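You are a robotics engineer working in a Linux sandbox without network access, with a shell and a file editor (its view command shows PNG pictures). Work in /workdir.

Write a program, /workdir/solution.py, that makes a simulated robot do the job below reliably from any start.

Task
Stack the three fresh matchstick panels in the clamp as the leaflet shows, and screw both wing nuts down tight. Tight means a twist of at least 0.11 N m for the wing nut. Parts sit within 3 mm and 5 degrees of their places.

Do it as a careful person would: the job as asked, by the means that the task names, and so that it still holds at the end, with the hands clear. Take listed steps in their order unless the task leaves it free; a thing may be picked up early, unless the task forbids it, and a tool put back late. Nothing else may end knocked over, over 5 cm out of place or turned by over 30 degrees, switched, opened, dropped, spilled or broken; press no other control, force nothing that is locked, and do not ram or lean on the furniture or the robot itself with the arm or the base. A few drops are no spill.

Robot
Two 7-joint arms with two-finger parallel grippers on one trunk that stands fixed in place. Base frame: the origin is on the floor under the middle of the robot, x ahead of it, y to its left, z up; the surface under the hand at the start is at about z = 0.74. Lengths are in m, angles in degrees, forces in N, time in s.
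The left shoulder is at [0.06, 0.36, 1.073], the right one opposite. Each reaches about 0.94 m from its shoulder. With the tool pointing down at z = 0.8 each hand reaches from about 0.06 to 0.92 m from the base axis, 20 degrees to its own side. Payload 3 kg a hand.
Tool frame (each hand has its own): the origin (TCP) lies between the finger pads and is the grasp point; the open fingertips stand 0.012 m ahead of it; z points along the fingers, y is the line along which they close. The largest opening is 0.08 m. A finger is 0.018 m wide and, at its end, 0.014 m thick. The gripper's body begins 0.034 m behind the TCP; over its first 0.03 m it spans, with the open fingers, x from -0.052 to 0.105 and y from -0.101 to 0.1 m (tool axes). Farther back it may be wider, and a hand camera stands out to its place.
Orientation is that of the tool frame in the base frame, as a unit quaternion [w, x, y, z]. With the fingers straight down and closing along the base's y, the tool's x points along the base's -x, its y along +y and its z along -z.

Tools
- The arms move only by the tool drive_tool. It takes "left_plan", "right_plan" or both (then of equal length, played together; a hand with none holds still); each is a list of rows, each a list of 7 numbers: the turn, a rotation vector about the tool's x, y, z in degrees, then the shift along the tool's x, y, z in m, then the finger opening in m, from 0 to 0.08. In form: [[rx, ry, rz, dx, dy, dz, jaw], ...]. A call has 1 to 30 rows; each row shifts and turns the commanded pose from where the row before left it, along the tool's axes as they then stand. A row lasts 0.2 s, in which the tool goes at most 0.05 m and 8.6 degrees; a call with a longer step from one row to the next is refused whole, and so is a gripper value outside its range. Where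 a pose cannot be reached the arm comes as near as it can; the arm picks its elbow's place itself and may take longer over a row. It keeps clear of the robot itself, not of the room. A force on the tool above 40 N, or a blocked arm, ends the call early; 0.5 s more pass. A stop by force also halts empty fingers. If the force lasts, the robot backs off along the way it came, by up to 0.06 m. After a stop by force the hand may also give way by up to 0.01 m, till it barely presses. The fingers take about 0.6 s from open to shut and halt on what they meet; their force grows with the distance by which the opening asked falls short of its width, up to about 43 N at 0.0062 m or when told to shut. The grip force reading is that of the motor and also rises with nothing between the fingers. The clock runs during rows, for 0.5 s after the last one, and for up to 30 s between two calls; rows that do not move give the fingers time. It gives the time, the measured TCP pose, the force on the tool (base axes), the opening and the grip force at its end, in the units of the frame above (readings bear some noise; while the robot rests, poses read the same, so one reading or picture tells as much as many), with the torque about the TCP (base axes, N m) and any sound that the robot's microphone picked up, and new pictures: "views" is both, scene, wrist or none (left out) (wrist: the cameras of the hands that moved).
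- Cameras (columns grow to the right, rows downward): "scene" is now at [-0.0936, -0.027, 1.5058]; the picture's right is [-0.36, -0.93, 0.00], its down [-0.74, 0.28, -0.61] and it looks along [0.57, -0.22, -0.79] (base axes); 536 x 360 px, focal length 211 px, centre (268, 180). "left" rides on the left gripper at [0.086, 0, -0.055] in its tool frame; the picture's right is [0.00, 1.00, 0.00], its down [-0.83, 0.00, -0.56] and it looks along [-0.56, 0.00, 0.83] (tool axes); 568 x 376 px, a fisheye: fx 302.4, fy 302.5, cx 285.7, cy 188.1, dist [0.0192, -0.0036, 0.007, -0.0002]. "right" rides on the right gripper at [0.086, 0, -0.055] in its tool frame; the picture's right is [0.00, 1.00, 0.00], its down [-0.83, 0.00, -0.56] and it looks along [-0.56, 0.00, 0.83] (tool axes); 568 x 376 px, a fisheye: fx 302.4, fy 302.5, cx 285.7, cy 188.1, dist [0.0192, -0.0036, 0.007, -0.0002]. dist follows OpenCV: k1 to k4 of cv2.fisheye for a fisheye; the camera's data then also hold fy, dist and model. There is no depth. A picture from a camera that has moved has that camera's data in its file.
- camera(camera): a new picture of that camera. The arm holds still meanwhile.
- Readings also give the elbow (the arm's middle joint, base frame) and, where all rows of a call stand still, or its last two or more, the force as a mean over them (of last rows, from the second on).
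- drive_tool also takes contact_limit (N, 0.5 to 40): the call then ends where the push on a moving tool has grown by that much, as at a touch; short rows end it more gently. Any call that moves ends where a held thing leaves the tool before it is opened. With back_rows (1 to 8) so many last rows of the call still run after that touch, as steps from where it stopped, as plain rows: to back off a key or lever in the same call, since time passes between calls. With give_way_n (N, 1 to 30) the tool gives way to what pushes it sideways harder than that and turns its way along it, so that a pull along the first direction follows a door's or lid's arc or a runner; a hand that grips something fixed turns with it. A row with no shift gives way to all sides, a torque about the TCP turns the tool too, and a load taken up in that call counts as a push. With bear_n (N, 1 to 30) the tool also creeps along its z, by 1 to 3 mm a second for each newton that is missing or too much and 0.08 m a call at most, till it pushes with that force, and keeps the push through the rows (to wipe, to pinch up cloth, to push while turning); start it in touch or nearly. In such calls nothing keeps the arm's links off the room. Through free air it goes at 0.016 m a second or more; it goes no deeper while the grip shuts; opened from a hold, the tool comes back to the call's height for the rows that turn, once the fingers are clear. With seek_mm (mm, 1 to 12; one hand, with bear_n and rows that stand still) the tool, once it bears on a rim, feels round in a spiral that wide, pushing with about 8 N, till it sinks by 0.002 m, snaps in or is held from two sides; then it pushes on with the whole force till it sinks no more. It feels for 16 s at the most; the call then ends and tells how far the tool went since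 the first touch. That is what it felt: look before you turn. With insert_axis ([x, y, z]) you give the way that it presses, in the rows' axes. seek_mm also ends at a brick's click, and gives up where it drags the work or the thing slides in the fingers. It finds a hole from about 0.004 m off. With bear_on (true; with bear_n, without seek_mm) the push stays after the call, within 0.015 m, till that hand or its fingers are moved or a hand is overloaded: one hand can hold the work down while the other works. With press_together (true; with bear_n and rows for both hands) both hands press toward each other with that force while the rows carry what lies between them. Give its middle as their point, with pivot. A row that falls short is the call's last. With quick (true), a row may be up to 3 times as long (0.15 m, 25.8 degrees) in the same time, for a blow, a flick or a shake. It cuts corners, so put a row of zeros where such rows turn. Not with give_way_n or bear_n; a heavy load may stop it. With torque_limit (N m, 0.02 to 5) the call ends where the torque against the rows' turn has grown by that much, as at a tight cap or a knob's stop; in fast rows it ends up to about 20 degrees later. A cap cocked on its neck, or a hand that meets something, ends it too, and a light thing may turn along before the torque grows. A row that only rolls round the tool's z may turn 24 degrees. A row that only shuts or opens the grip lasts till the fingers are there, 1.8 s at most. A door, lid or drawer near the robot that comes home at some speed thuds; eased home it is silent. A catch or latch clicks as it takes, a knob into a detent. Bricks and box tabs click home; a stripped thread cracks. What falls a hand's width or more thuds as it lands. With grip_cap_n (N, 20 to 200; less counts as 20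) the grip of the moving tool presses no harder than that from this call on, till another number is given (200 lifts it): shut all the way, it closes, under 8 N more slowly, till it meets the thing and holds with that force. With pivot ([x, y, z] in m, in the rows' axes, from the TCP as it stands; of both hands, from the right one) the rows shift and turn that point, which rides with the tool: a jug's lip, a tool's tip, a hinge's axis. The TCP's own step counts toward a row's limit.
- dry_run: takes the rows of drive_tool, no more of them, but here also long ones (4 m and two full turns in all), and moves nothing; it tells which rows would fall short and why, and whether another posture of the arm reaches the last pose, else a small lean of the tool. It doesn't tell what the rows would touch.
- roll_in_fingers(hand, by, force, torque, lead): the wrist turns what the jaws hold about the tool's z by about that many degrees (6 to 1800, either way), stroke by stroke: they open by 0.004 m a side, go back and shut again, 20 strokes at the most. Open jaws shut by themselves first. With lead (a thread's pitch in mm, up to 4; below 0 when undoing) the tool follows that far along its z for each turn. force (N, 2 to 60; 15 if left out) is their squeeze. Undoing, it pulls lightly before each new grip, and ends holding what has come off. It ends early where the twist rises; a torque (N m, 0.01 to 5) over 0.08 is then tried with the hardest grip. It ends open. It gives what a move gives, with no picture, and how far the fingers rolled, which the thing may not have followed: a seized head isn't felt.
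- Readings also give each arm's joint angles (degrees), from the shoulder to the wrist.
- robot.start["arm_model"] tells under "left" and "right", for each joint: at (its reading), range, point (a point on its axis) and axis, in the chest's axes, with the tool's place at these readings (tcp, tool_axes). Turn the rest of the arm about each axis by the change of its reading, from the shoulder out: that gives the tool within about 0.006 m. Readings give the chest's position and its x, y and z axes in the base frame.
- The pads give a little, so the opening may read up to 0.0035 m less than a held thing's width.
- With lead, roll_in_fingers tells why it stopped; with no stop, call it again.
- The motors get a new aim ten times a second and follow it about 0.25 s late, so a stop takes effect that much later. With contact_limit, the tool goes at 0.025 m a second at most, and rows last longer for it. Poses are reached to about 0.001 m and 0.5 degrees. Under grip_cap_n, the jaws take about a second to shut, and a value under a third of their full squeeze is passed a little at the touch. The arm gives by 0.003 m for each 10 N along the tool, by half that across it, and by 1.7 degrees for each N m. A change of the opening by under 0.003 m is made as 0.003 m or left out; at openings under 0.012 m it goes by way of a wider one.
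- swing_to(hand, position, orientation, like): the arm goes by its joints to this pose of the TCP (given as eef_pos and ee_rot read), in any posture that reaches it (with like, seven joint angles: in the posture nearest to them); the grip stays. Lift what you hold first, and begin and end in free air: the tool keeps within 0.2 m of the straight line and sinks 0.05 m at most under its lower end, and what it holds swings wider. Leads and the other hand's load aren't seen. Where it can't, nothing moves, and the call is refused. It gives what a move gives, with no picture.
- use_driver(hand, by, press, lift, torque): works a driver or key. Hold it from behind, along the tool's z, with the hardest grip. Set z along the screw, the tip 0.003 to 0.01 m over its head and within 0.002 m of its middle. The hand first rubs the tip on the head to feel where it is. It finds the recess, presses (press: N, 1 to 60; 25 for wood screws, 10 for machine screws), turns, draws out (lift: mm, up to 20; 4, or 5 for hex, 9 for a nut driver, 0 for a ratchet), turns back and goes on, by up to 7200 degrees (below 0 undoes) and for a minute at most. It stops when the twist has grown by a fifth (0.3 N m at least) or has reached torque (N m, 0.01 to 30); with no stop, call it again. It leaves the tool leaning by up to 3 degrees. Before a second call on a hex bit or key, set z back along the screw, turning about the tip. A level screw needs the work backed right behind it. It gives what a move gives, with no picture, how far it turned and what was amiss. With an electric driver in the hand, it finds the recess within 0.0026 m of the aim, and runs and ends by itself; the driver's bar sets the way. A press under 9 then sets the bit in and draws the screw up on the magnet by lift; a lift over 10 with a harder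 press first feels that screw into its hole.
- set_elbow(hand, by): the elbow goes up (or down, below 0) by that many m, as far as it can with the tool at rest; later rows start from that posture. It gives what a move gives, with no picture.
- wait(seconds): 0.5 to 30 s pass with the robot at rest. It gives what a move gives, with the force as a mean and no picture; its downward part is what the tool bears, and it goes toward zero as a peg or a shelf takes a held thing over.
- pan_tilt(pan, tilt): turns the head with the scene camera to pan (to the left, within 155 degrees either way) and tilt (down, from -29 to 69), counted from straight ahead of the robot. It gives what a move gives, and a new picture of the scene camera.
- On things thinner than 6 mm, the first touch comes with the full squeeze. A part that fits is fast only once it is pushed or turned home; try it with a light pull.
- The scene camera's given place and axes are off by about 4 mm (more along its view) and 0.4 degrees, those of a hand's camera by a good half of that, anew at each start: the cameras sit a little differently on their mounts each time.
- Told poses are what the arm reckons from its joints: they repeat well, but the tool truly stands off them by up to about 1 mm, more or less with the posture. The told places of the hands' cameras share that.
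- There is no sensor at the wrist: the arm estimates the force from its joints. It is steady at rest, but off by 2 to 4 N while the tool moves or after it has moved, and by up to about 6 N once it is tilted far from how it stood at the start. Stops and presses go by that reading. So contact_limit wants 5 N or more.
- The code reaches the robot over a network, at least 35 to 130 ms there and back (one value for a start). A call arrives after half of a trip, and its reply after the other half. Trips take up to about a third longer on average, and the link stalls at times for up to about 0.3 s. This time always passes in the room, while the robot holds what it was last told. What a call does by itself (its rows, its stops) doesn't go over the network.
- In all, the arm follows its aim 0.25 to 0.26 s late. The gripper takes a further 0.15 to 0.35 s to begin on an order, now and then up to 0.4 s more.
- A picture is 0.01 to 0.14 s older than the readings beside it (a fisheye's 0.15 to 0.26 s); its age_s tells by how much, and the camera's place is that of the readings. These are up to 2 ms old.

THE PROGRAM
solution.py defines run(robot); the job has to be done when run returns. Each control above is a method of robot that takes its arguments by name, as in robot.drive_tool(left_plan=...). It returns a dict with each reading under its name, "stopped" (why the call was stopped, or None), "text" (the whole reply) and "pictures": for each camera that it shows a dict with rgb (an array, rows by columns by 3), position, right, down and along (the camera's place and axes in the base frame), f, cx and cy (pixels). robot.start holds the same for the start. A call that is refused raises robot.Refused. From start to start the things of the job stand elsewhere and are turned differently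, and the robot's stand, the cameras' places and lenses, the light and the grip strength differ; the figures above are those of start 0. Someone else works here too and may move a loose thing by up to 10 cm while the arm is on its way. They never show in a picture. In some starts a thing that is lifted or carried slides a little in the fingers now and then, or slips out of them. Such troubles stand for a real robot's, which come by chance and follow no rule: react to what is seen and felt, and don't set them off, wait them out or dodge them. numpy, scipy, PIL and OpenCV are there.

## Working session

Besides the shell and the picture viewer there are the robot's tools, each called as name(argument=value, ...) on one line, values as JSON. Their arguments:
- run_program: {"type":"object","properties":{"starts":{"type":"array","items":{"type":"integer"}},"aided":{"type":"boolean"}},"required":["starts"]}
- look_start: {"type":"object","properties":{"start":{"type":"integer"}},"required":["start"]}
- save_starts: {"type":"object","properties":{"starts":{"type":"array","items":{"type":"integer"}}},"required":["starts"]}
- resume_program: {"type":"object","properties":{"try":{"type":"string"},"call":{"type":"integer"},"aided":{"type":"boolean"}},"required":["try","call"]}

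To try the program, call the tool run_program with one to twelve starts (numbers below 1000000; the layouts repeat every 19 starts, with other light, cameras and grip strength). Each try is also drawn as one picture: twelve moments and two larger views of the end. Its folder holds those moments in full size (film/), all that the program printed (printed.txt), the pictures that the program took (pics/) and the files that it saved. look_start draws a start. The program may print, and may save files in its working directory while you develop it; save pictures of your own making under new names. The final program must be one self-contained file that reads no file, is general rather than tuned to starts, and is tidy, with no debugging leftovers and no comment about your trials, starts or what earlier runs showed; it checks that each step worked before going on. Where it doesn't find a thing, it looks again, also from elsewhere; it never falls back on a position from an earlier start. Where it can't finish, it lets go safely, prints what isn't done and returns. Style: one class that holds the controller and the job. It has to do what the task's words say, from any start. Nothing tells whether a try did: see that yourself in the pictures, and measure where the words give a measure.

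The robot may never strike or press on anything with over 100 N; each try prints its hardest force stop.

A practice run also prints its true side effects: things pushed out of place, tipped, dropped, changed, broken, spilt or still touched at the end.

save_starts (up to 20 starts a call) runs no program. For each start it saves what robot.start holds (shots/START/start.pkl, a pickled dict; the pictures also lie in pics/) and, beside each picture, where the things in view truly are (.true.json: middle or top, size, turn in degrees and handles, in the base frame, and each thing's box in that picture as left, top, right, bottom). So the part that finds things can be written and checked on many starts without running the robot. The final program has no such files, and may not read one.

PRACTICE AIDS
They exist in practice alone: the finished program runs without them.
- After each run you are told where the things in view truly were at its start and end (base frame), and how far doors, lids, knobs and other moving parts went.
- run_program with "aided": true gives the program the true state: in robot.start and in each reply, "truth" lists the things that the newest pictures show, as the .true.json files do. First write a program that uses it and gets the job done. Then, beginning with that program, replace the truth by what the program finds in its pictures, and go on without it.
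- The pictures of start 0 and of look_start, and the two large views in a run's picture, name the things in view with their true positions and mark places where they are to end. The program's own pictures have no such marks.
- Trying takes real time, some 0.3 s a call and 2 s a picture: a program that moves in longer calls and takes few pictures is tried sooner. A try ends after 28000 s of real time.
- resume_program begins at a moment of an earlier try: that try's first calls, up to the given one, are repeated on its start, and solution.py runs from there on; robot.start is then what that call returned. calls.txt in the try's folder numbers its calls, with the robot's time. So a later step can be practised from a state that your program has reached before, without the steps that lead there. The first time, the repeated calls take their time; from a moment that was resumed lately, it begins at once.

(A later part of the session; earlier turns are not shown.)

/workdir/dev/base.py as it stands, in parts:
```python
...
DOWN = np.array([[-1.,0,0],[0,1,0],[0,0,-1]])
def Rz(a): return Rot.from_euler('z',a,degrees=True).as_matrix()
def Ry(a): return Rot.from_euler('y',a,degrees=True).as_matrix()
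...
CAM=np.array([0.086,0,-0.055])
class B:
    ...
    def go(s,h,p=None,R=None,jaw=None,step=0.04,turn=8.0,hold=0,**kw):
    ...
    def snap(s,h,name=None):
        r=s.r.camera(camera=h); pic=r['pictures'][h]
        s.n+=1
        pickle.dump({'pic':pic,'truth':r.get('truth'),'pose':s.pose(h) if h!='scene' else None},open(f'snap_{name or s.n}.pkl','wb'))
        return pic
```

View /workdir/dev/a.png

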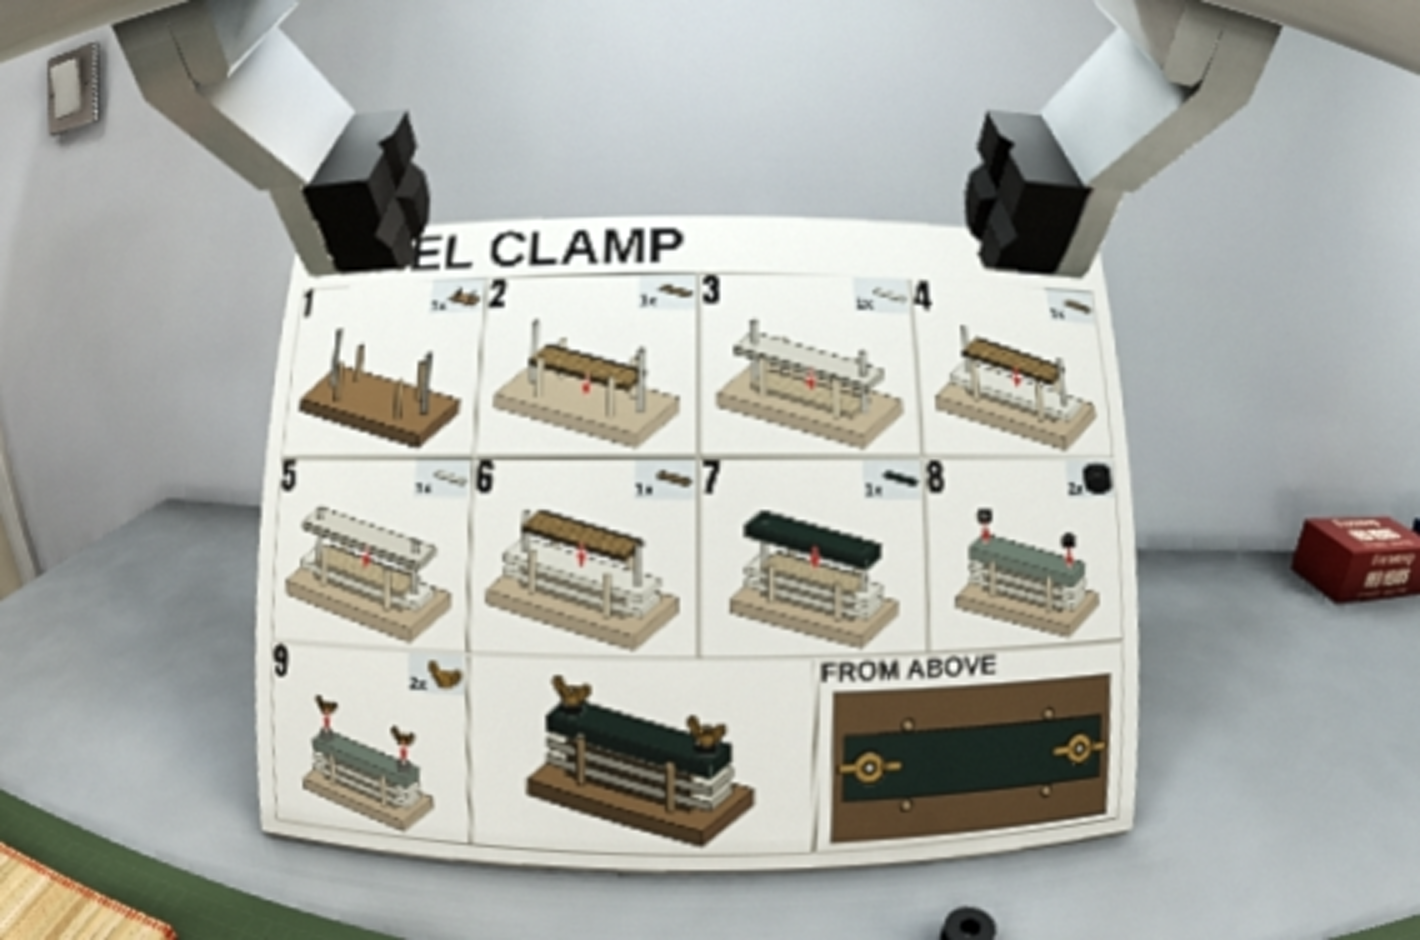

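View /workdir/dev/b.png

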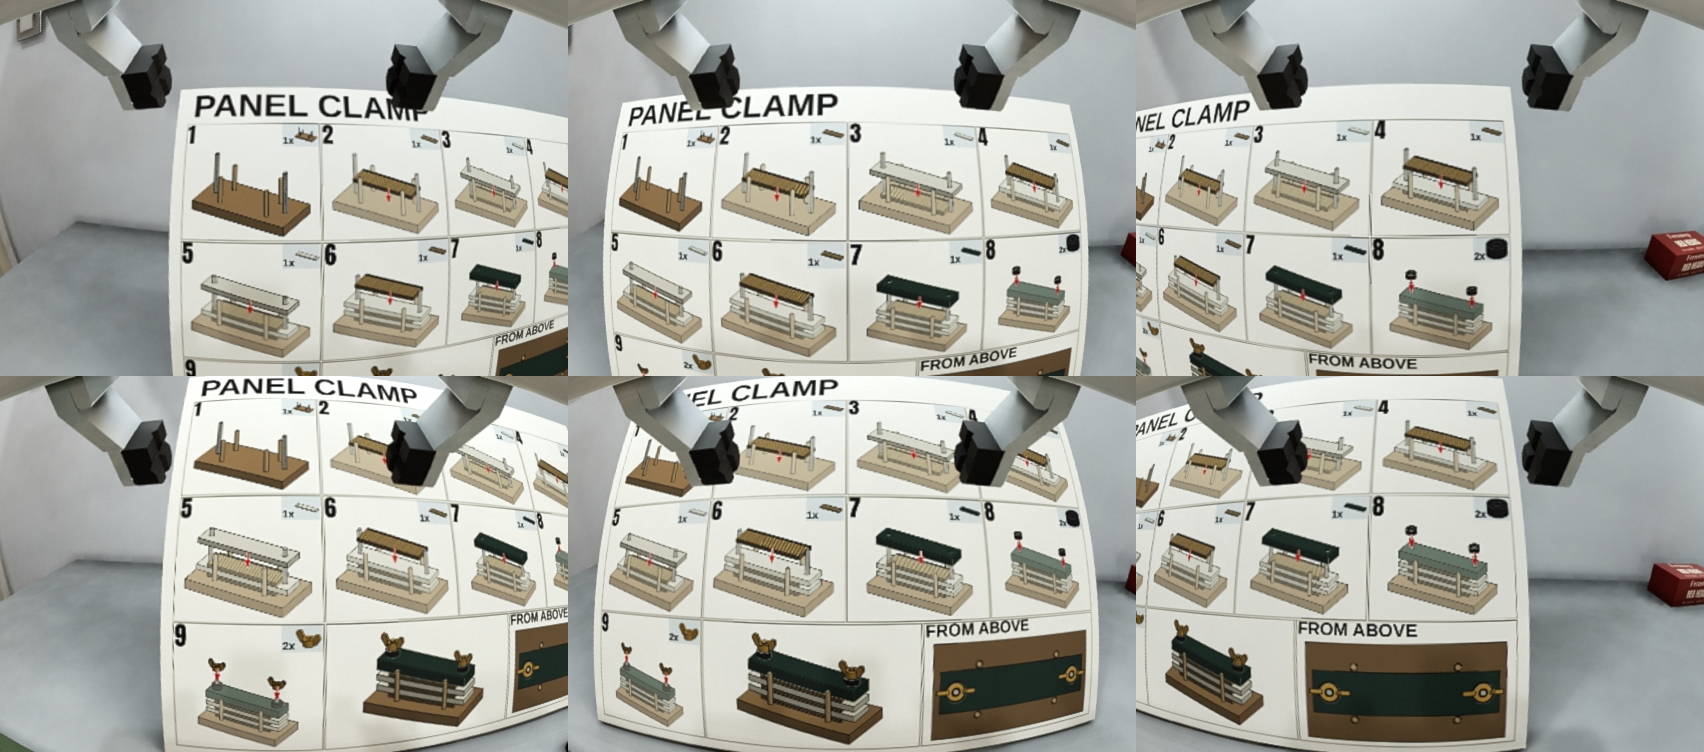

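View /workdir/runs/003_start0/film.png

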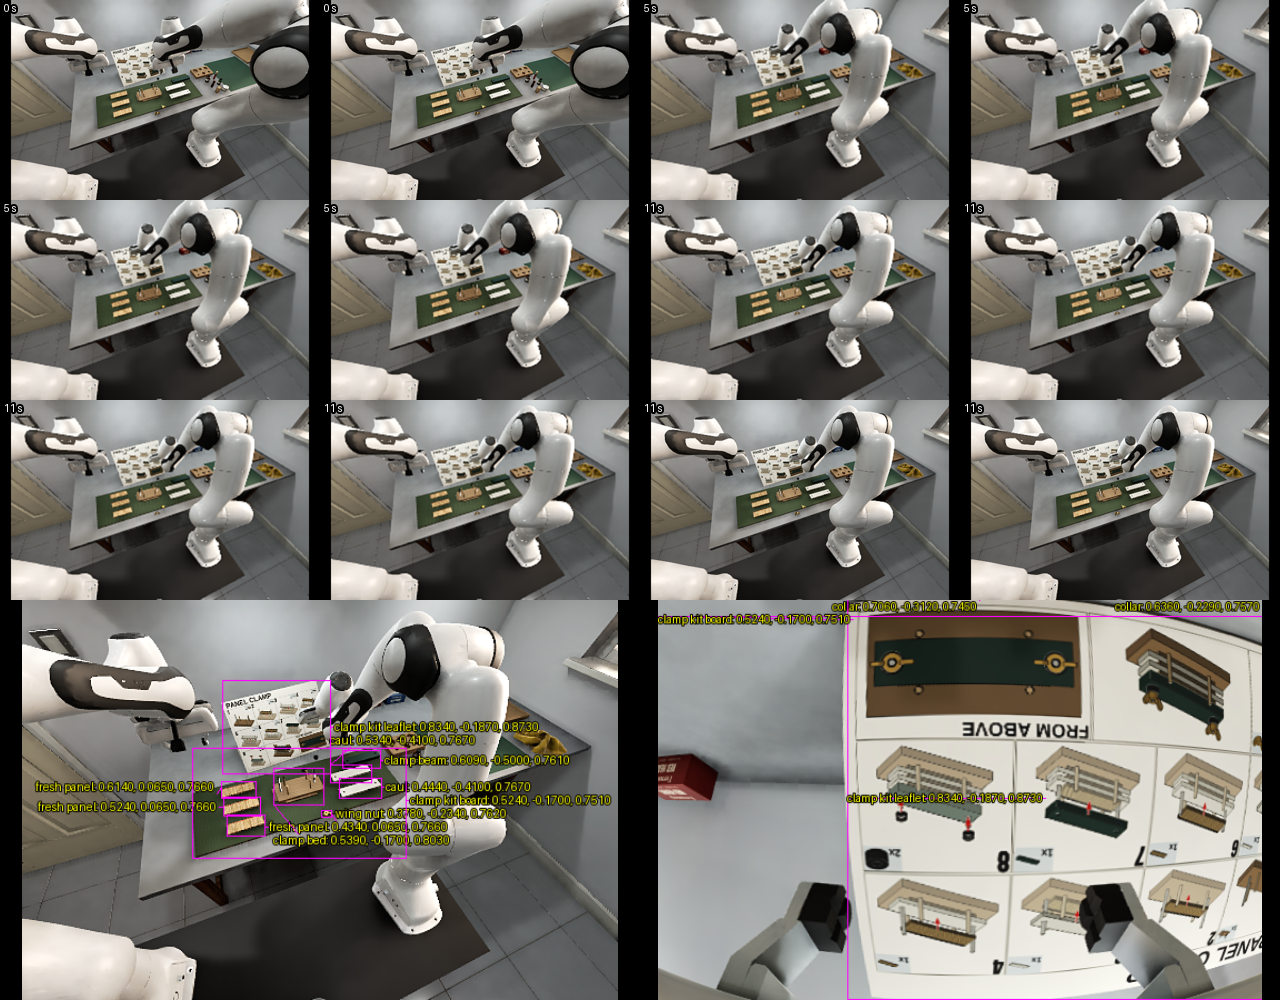

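```bash
cd /workdir; cat > dev/e2.py <<'E'
def run(robot):
    b=B(robot)
    h='right'
    # camera straight down
    Rd=Ry(34)@DOWN
    def cam(p,R): return np.array(p)-R@CAM
    b.go('left',[0.5,0.35,1.05])
    b.go(h,cam([0.539,-0.17,1.06],Rd),Rd); b.snap(h,'bed_top')
    b.go(h,cam([0.539,-0.17,0.99],Rd),Rd); b.snap(h,'bed_top2')
    b.go(h,[0.45,-0.17,0.95],DOWN); b.go(h,[0.47,-0.17,0.87],DOWN); b.snap(h,'bed_obl')
    R=Ry(-25)@DOWN
    b.go(h,[0.45,-0.17,0.885],R); b.snap(h,'bed_side')
    b.go(h,[0.378,-0.234,0.90],DOWN)
    b.go(h,[0.385,-0.234,0.80],DOWN); b.snap(h,'nut')
    b.go(h,[0.355,-0.172,0.80],DOWN); b.snap(h,'nut2')
    b.go(h,[0.355,-0.172,0.85],DOWN)
    b.go(h,cam([0.345,-0.172,0.885],Rd),Rd); b.snap(h,'nut2top')
    b.go(h,cam([0.378,-0.234,0.90],Rd),Rd); b.snap(h,'nuttop')
    b.go(h,cam([0.444,-0.41,0.92],Rd),Rd); b.snap(h,'caultop')
    b.go(h,[0.46,-0.41,0.80],DOWN); b.snap(h,'caul')
    b.go(h,[0.62,-0.49,0.81],DOWN); b.snap(h,'beam')
    b.go(h,[0.62,-0.49,0.9],DOWN)
    b.go(h,[0.706,-0.312,0.88],DOWN)
    b.go(h,[0.706,-0.312,0.80],DOWN); b.snap(h,'collar')
    b.go(h,[0.6,-0.35,1.0],DOWN); b.go(h,jaw=0.0,hold=4); b.snap(h,'closed'); b.snap('left','lopen')
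    h='left'
    b.go(h,cam([0.434,0.065,0.92],Rd),Rd); b.snap(h,'paneltop')
    b.go(h,[0.45,0.065,0.80],DOWN); b.snap(h,'panel')
    b.go(h,[0.45,0.065,0.95],DOWN)
    # look at the right hand from the left camera
    R=Rz(-90)@Ry(-56)@DOWN
    b.go(h,[0.5,0.0,1.0],R); b.go('right',[0.5,-0.10,1.0],DOWN,jaw=0.03,hold=3); b.snap(h,'hand1')
    b.go('right',[0.5,-0.10,1.0],Rz(-80)@DOWN,jaw=0.03,hold=3); b.snap(h,'hand2')
E
cat dev/base.py dev/e2.py > solution.py
```

```text
(no output)
```

run_program(starts=[0], aided=true)

```text
start 0: the program ran to its end; ended at 49 s after 44 calls; force stops 0; side effects: none; picture: runs/004_start0/film.png
truly, at the start (base frame, m): fresh panel middle [0.614, 0.065, 0.766], turned -90.0 degrees; caul middle [0.534, -0.41, 0.767], turned -90.0 degrees; fresh panel middle [0.524, 0.065, 0.766], turned -90.0 degrees; caul middle [0.444, -0.41, 0.767], turned -90.0 degrees; fresh panel middle [0.434, 0.065, 0.766], turned -90.0 degrees; clamp beam middle [0.609, -0.5, 0.761], turned -89.0 degrees; collar middle [0.636, -0.229, 0.757], turned 120.0 degrees; collar middle [0.706, -0.312, 0.745], turned 169.0 degrees; wing nut middle [0.345, -0.172, 0.748], turned 90.0 degrees; wing nut middle [0.378, -0.234, 0.762], turned 47.0 degrees; clamp bed middle [0.539, -0.17, 0.803], turned -90.0 degrees; clamp kit board middle [0.524, -0.17, 0.751], turned -90.0 degrees; clamp kit leaflet middle [0.834, -0.187, 0.873], turned -84.0 degrees
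truly, at the end (base frame, m): fresh panel middle [0.614, 0.065, 0.766], turned -90.0 degrees; caul middle [0.534, -0.41, 0.767], turned -90.0 degrees; fresh panel middle [0.524, 0.065, 0.766], turned -90.0 degrees; caul middle [0.444, -0.41, 0.767], turned -90.0 degrees; fresh panel middle [0.434, 0.065, 0.766], turned -90.0 degrees; clamp beam middle [0.609, -0.5, 0.761], turned -89.0 degrees; collar middle [0.636, -0.229, 0.757], turned 120.0 degrees; collar middle [0.706, -0.312, 0.745], turned 169.0 degrees; wing nut middle [0.345, -0.172, 0.748], turned 90.0 degrees; wing nut middle [0.378, -0.234, 0.762], turned 47.0 degrees; clamp bed middle [0.539, -0.17, 0.803], turned -90.0 degrees; clamp kit board middle [0.524, -0.17, 0.751], turned -90.0 degrees; clamp kit leaflet middle [0.834, -0.187, 0.873], turned -84.0 degrees
go left [0.5  0.35 1.05] err [-0.5  0.2 -0.3] 0.26 F [-0.1, -0.9, 1.3] w 0.08 0.0 t 1.8
go right [ 0.5795 -0.17    0.9663] err [-0.7 -0.4  0.7] 0.16 F [1.8, -2.4, 3.0] w 0.08 0.0 t 4.1
go right [ 0.5795 -0.17    0.8963] err [0.7 0.4 0.7] 0.39 F [-1.0, -2.1, 5.0] w 0.08 0.0 t 6.0
go right [ 0.45 -0.17  0.95] err [ 0.5 -1.  -0.8] 0.41 F [0.6, -2.6, 1.9] w 0.08 0.0 t 7.6
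go right [ 0.47 -0.17  0.87] err [-0.3  0.5  0.1] 0.28 F [-0.2, -0.9, 2.2] w 0.08 0.0 t 8.8
go right [ 0.45  -0.17   0.885] err [0.2 0.4 0.3] 0.29 F [2.9, -0.6, 1.2] w 0.08 0.1 t 10.4
go right [ 0.378 -0.234  0.9  ] err [-0.1 -0.2  0.8] 0.26 F [0.8, 0.2, 2.1] w 0.08 0.1 t 11.9
go right [ 0.385 -0.234  0.8  ] err [-0.3  0.1  0.4] 0.38 F [1.4, -2.4, 3.5] w 0.08 0.1 t 13.1
go right [ 0.355 -0.172  0.8  ] err [-0.1 -0.5 -0.7] 0.38 F [-0.3, -0.9, 2.7] w 0.08 0.1 t 14.5
go right [ 0.355 -0.172  0.85 ] err [-0.1 -0.2  0.2] 0.32 F [0.6, -1.2, 1.9] w 0.08 0.0 t 15.8
go right [ 0.3855 -0.172   0.7913] err [-0.2  0.9 -0.4] 0.26 F [-0.9, -2.3, 3.1] w 0.08 0.0 t 17.4
go right [ 0.4185 -0.234   0.8063] err [0.5 0.  0.3] 0.38 F [-0.2, -2.7, 4.1] w 0.08 0.1 t 19.2
go right [ 0.4845 -0.41    0.8263] err [-1.   0.2 -0.8] 0.41 F [0.6, 1.0, 3.3] w 0.08 0.0 t 20.9
go right [ 0.46 -0.41  0.8 ] err [ 0.  -0.2  0.9] 0.28 F [1.0, -1.0, 1.4] w 0.08 0.0 t 22.5
go right [ 0.62 -0.49  0.81] err [ 0.3 -0.3 -1.1] 0.32 F [-1.2, -2.7, 0.9] w 0.08 0.0 t 24.4
go right [ 0.62 -0.49  0.9 ] err [0.3 0.  0.4] 0.38 F [1.0, 0.2, 1.2] w 0.08 0.0 t 26.4
go right [ 0.706 -0.312  0.88 ] err [ 0.  -0.9 -0.9] 0.5 F [-0.2, -1.7, 1.5] w 0.08 0.1 t 28.0
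go right [ 0.706 -0.312  0.8  ] err [1.  0.3 0.2] 0.46 F [0.4, -1.3, 2.5] w 0.08 0.0 t 29.0
go right [ 0.6  -0.35  1.  ] err [-0.3 -0.6 -0.1] 0.26 F [1.9, 0.1, 1.5] w 0.08 0.0 t 30.9
go right [ 0.5997 -0.3506  0.9999] err [-0.1  0.3 -0.2] 0.11 F [1.2, -2.3, 0.3] w 0.0 31.3 t 33.3
go left [0.4745 0.065  0.8263] err [-0.  -0.4 -0.3] 0.24 F [-0.3, 1.4, 0.2] w 0.08 0.0 t 36.2
go left [0.45  0.065 0.8  ] err [0.  0.8 1. ] 0.4 F [0.9, 1.1, 0.9] w 0.08 0.1 t 37.9
go left [0.45  0.065 0.95 ] err [-0.8 -1.  -1.5] 0.43 F [0.4, 1.2, -0.3] w 0.08 0.1 t 39.4
go left [0.5 0.  1. ] err [-0.5 -0.1  1.5] 0.36 F [-0.2, 1.5, -0.9] w 0.08 0.0 t 42.6
go right [ 0.5 -0.1  1. ] err [ 0.  -0.7 -0.3] 0.2 F [1.2, -0.5, 2.6] w 0.03 0.0 t 45.2
go right [ 0.5 -0.1  1. ] err [-0.1  0.1 -0.4] 0.27 F [0.7, -2.3, 2.1] w 0.03 0.1 t 48.4
```

```bash
cd /workdir; cat > dev/sn.py <<'E'
import sys,pickle,numpy as np,cv2
# usage: sn.py out dir scale cols names...
out,d,sc,cols=sys.argv[1],sys.argv[2],float(sys.argv[3]),int(sys.argv[4])
ims=[]
for n in sys.argv[5:]:
    im=pickle.load(open(f'{d}/snap_{n}.pkl','rb'))['pic']['rgb'][:,:,::-1]
    o=np.zeros((376,568,3),np.uint8); o[:im.shape[0],:im.shape[1]]=im
    o=cv2.resize(o,None,fx=sc,fy=sc,interpolation=cv2.INTER_CUBIC); cv2.putText(o,n,(5,20),0,0.6,(0,0,255),2); ims.append(o)
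while len(ims)%cols: ims.append(ims[0]*0)
cv2.imwrite(out,np.vstack([np.hstack(ims[i:i+cols]) for i in range(0,len(ims),cols)]))
E
python3 dev/sn.py dev/a.png runs/004_start0 1.5 2 bed_top bed_top2 bed_obl bed_side; python3 dev/sn.py dev/b.png runs/004_start0 1.5 2 nut nut2 nuttop nut2top;  python3 dev/sn.py dev/c.png runs/004_start0 1 3 caultop caul beam collar paneltop panel closed hand1 hand2
```

```text
(no output)
```

View /workdir/dev/a.png

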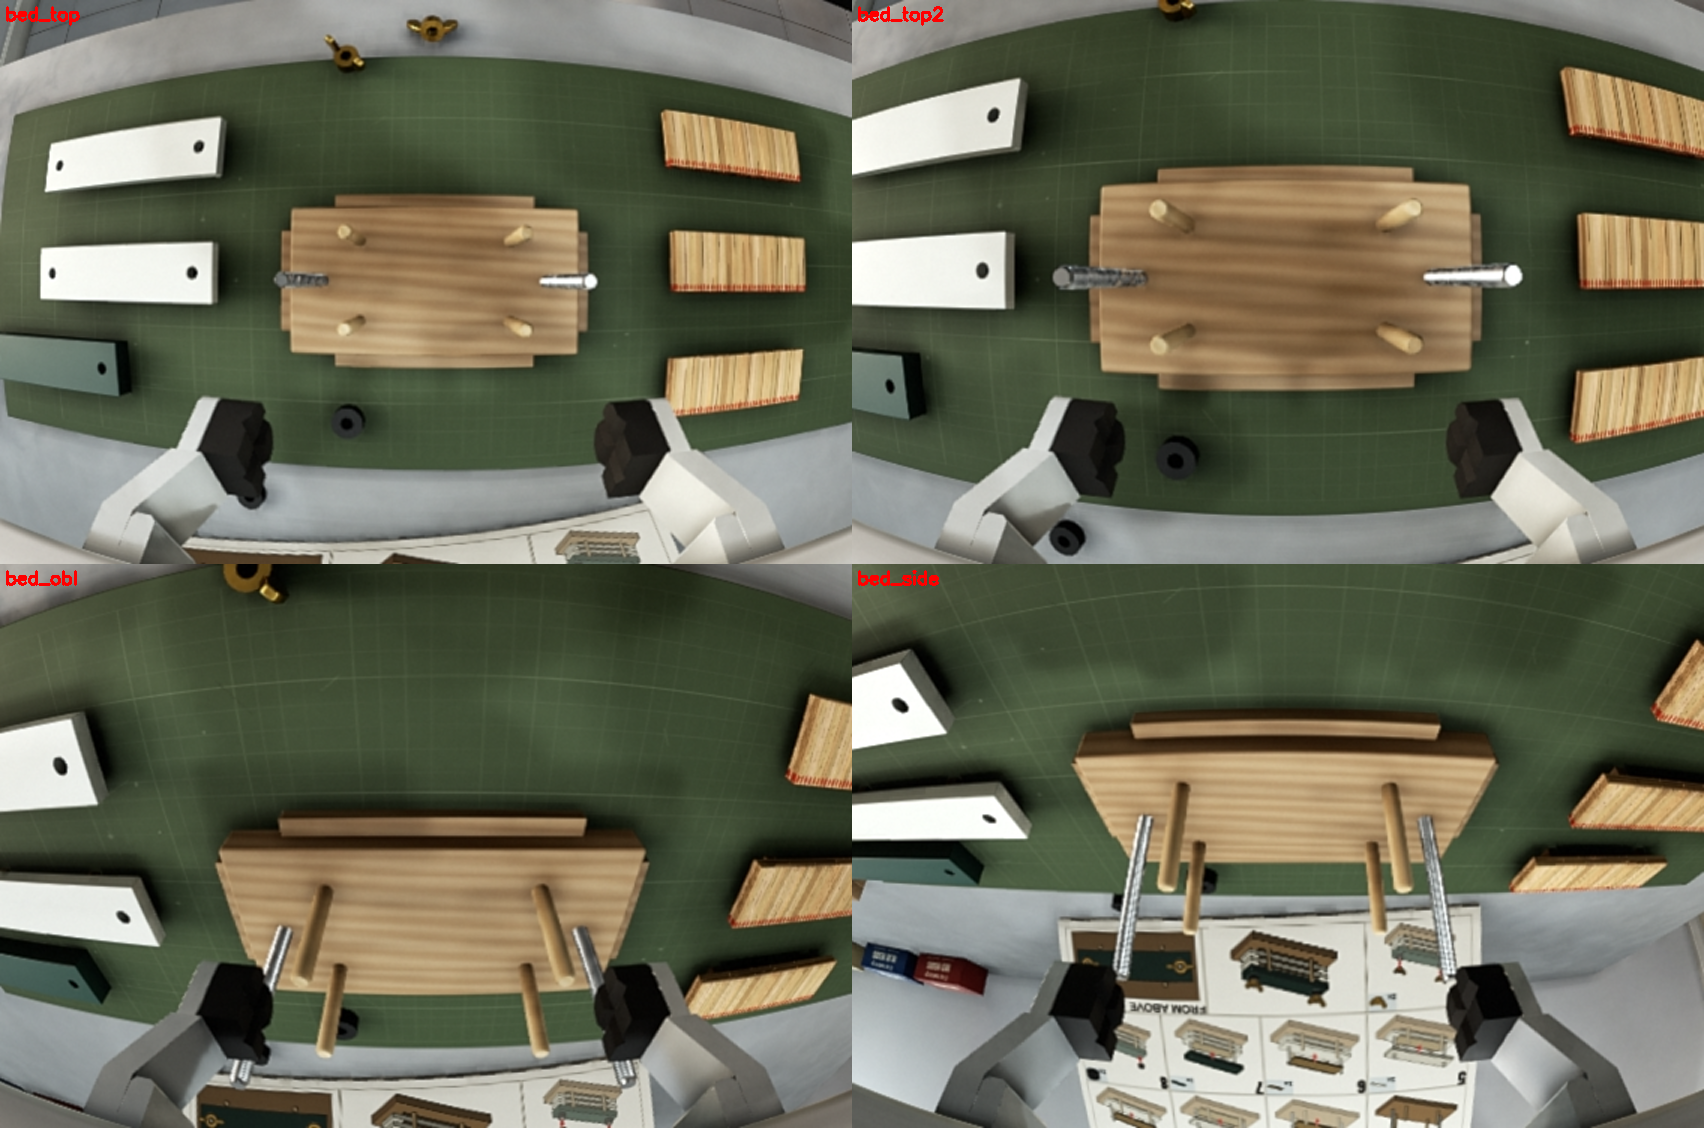

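View /workdir/dev/b.png

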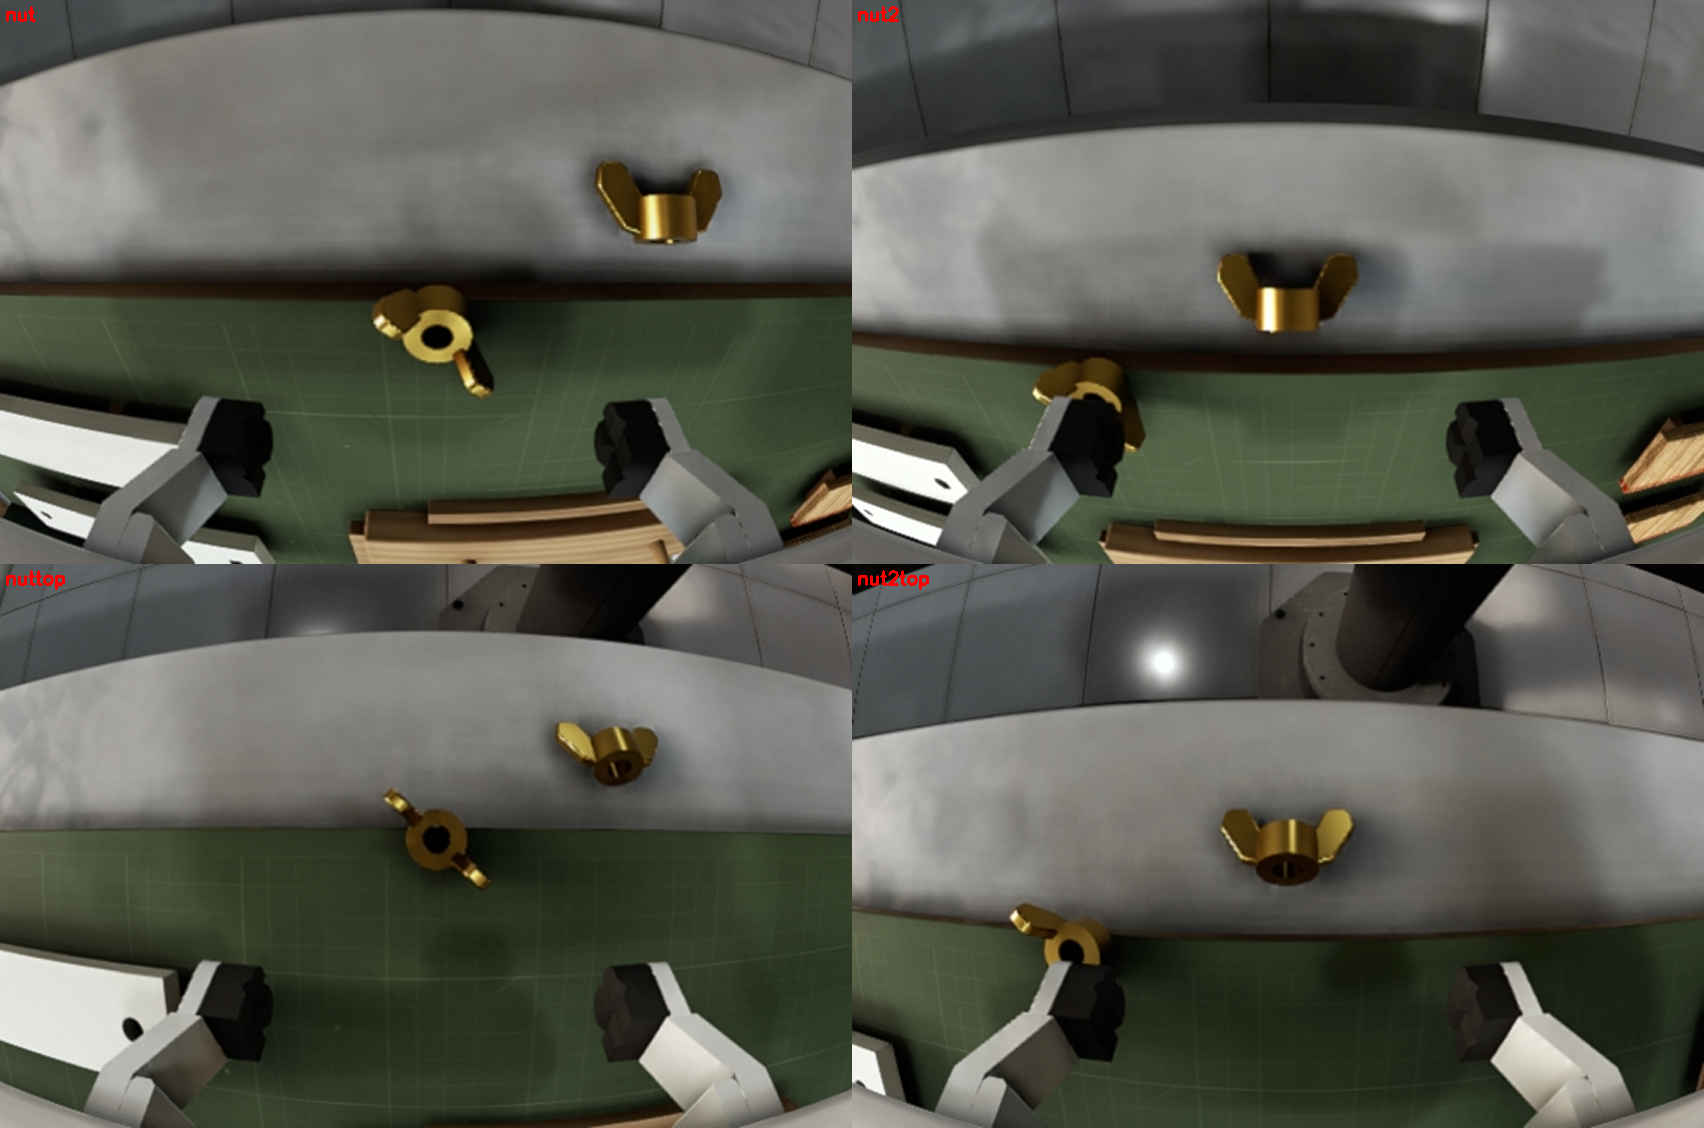

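View /workdir/dev/c.png

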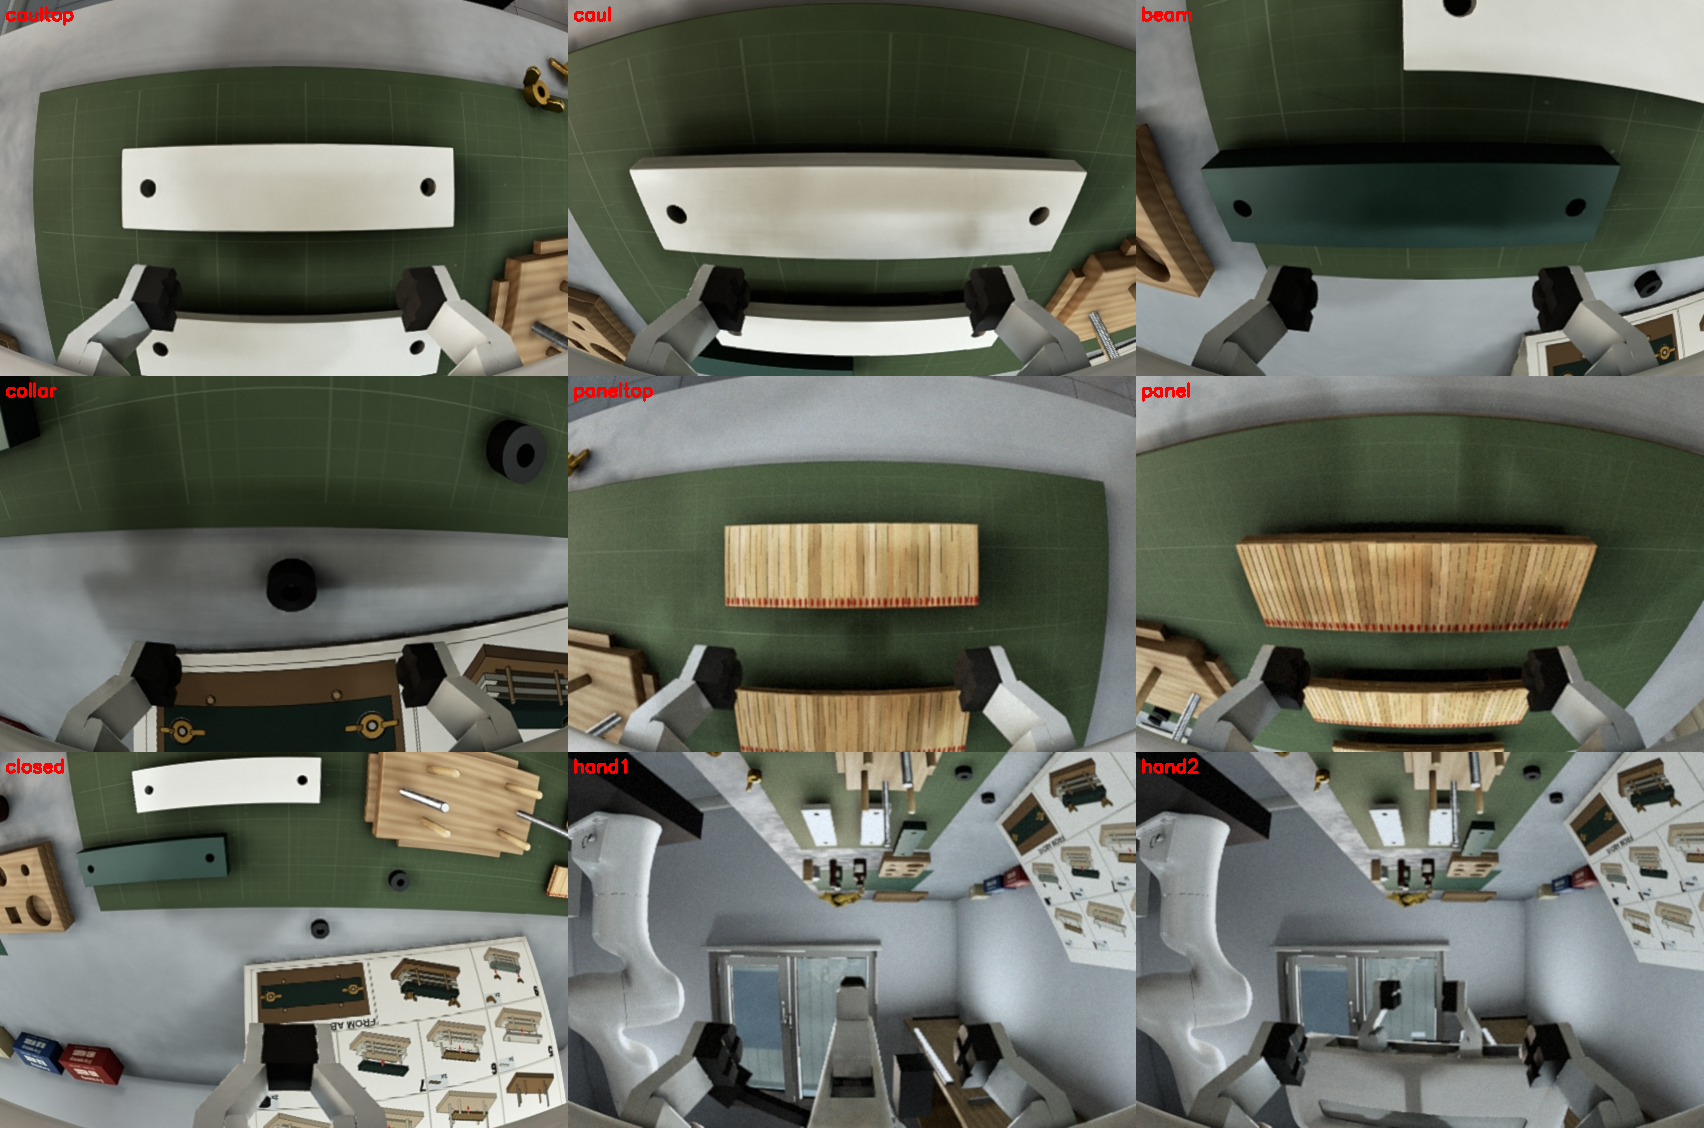

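```bash
cd /workdir; cat > dev/cam.py <<'E'
import numpy as np, cv2, pickle
from scipy.spatial.transform import Rotation as Rot
def load(d,n): return pickle.load(open(f'{d}/snap_{n}.pkl','rb'))
def axes(p):
    M=np.array([p['right'],p['down'],p['along']],float).T
    U,_,V=np.linalg.svd(M); return U@V
def proj(p,X):
    X=np.asarray(X,float); c=(X-p['position'])@axes(p)
    if p.get('model')=='fisheye':
        r=np.hypot(c[...,0],c[...,1])+1e-12; t=np.arctan2(r,c[...,2]); k=p['dist']
        td=t*(1+k[0]*t**2+k[1]*t**4+k[2]*t**6+k[3]*t**8)
        return np.stack([p['cx']+p['f']*td*c[...,0]/r,p['cy']+p['fy']*td*c[...,1]/r],-1)
    return np.stack([p['cx']+p['f']*c[...,0]/c[...,2],p['cy']+p['f']*c[...,1]/c[...,2]],-1)
def ray(p,uv):
    uv=np.asarray(uv,float); x=(uv[...,0]-p['cx'])/p['f']; y=(uv[...,1]-p['cy'])/p.get('fy',p['f'])
    if p.get('model')=='fisheye':
        td=np.hypot(x,y)+1e-12; t=td.copy(); k=p['dist']
        for _ in range(8): t=td/(1+k[0]*t**2+k[1]*t**4+k[2]*t**6+k[3]*t**8)
        c=np.stack([np.sin(t)*x/td,np.sin(t)*y/td,np.cos(t)],-1)
    else:
        c=np.stack([x,y,np.ones_like(x)],-1); c/=np.linalg.norm(c,axis=-1,keepdims=True)
    return c@axes(p).T
def onz(p,uv,z):
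    d=ray(p,uv); return p['position']+d*((z-p['position'][2])/d[...,2])[...,None]
def rect(p,o,u,v,w,h,res,grid=0.01):
    a=(np.arange(int(w/res))+.5)*res-w/2; b=(np.arange(int(h/res))+.5)*res-h/2
    X=np.array(o)+a[None,:,None]*np.array(u)+b[:,None,None]*np.array(v)
    uv=proj(p,X).astype(np.float32)
    im=cv2.remap(p['rgb'],uv[...,0],uv[...,1],cv2.INTER_CUBIC)[:,:,::-1].copy()
    if grid:
        o2=im.copy()
        for k in range(-50,51):
            x=int(round((k*grid+w/2)/res-.5)); y=int(round((k*grid+h/2)/res-.5)); col=(0,0,255) if k==0 else (255,255,0)
            cv2.line(o2,(x,0),(x,9999),col,1); cv2.line(o2,(0,y),(9999,y),col,1)
        im=cv2.addWeighted(im,.7,o2,.3,0)
    return im
E
python3 - <<'E'
import sys; sys.path.insert(0,'dev')
from cam import *
d='runs/004_start0'
a=rect(load(d,'bed_top2')['pic'],[0.539,-0.17,0.772],[0,1,0],[1,0,0],0.24,0.13,0.00015)
b=rect(load(d,'bed_side')['pic'],[0.539,-0.17,0.812],[0,1,0],[0,0,-1],0.24,0.11,0.00015)
cv2.imwrite('dev/a.png',np.vstack([a,b]))
a=rect(load(d,'caultop')['pic'],[0.444,-0.41,0.772],[0,1,0],[1,0,0],0.2,0.055,0.000125)
b=rect(load(d,'beam')['pic'],[0.609,-0.5,0.770],[0,1,0],[1,0,0],0.2,0.055,0.000125)
c=rect(load(d,'paneltop')['pic'],[0.434,0.065,0.7695],[0,1,0],[1,0,0],0.2,0.055,0.000125)
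cv2.imwrite('dev/b.png',np.vstack([a,b,c]))
E
```

```text
(no output)
```

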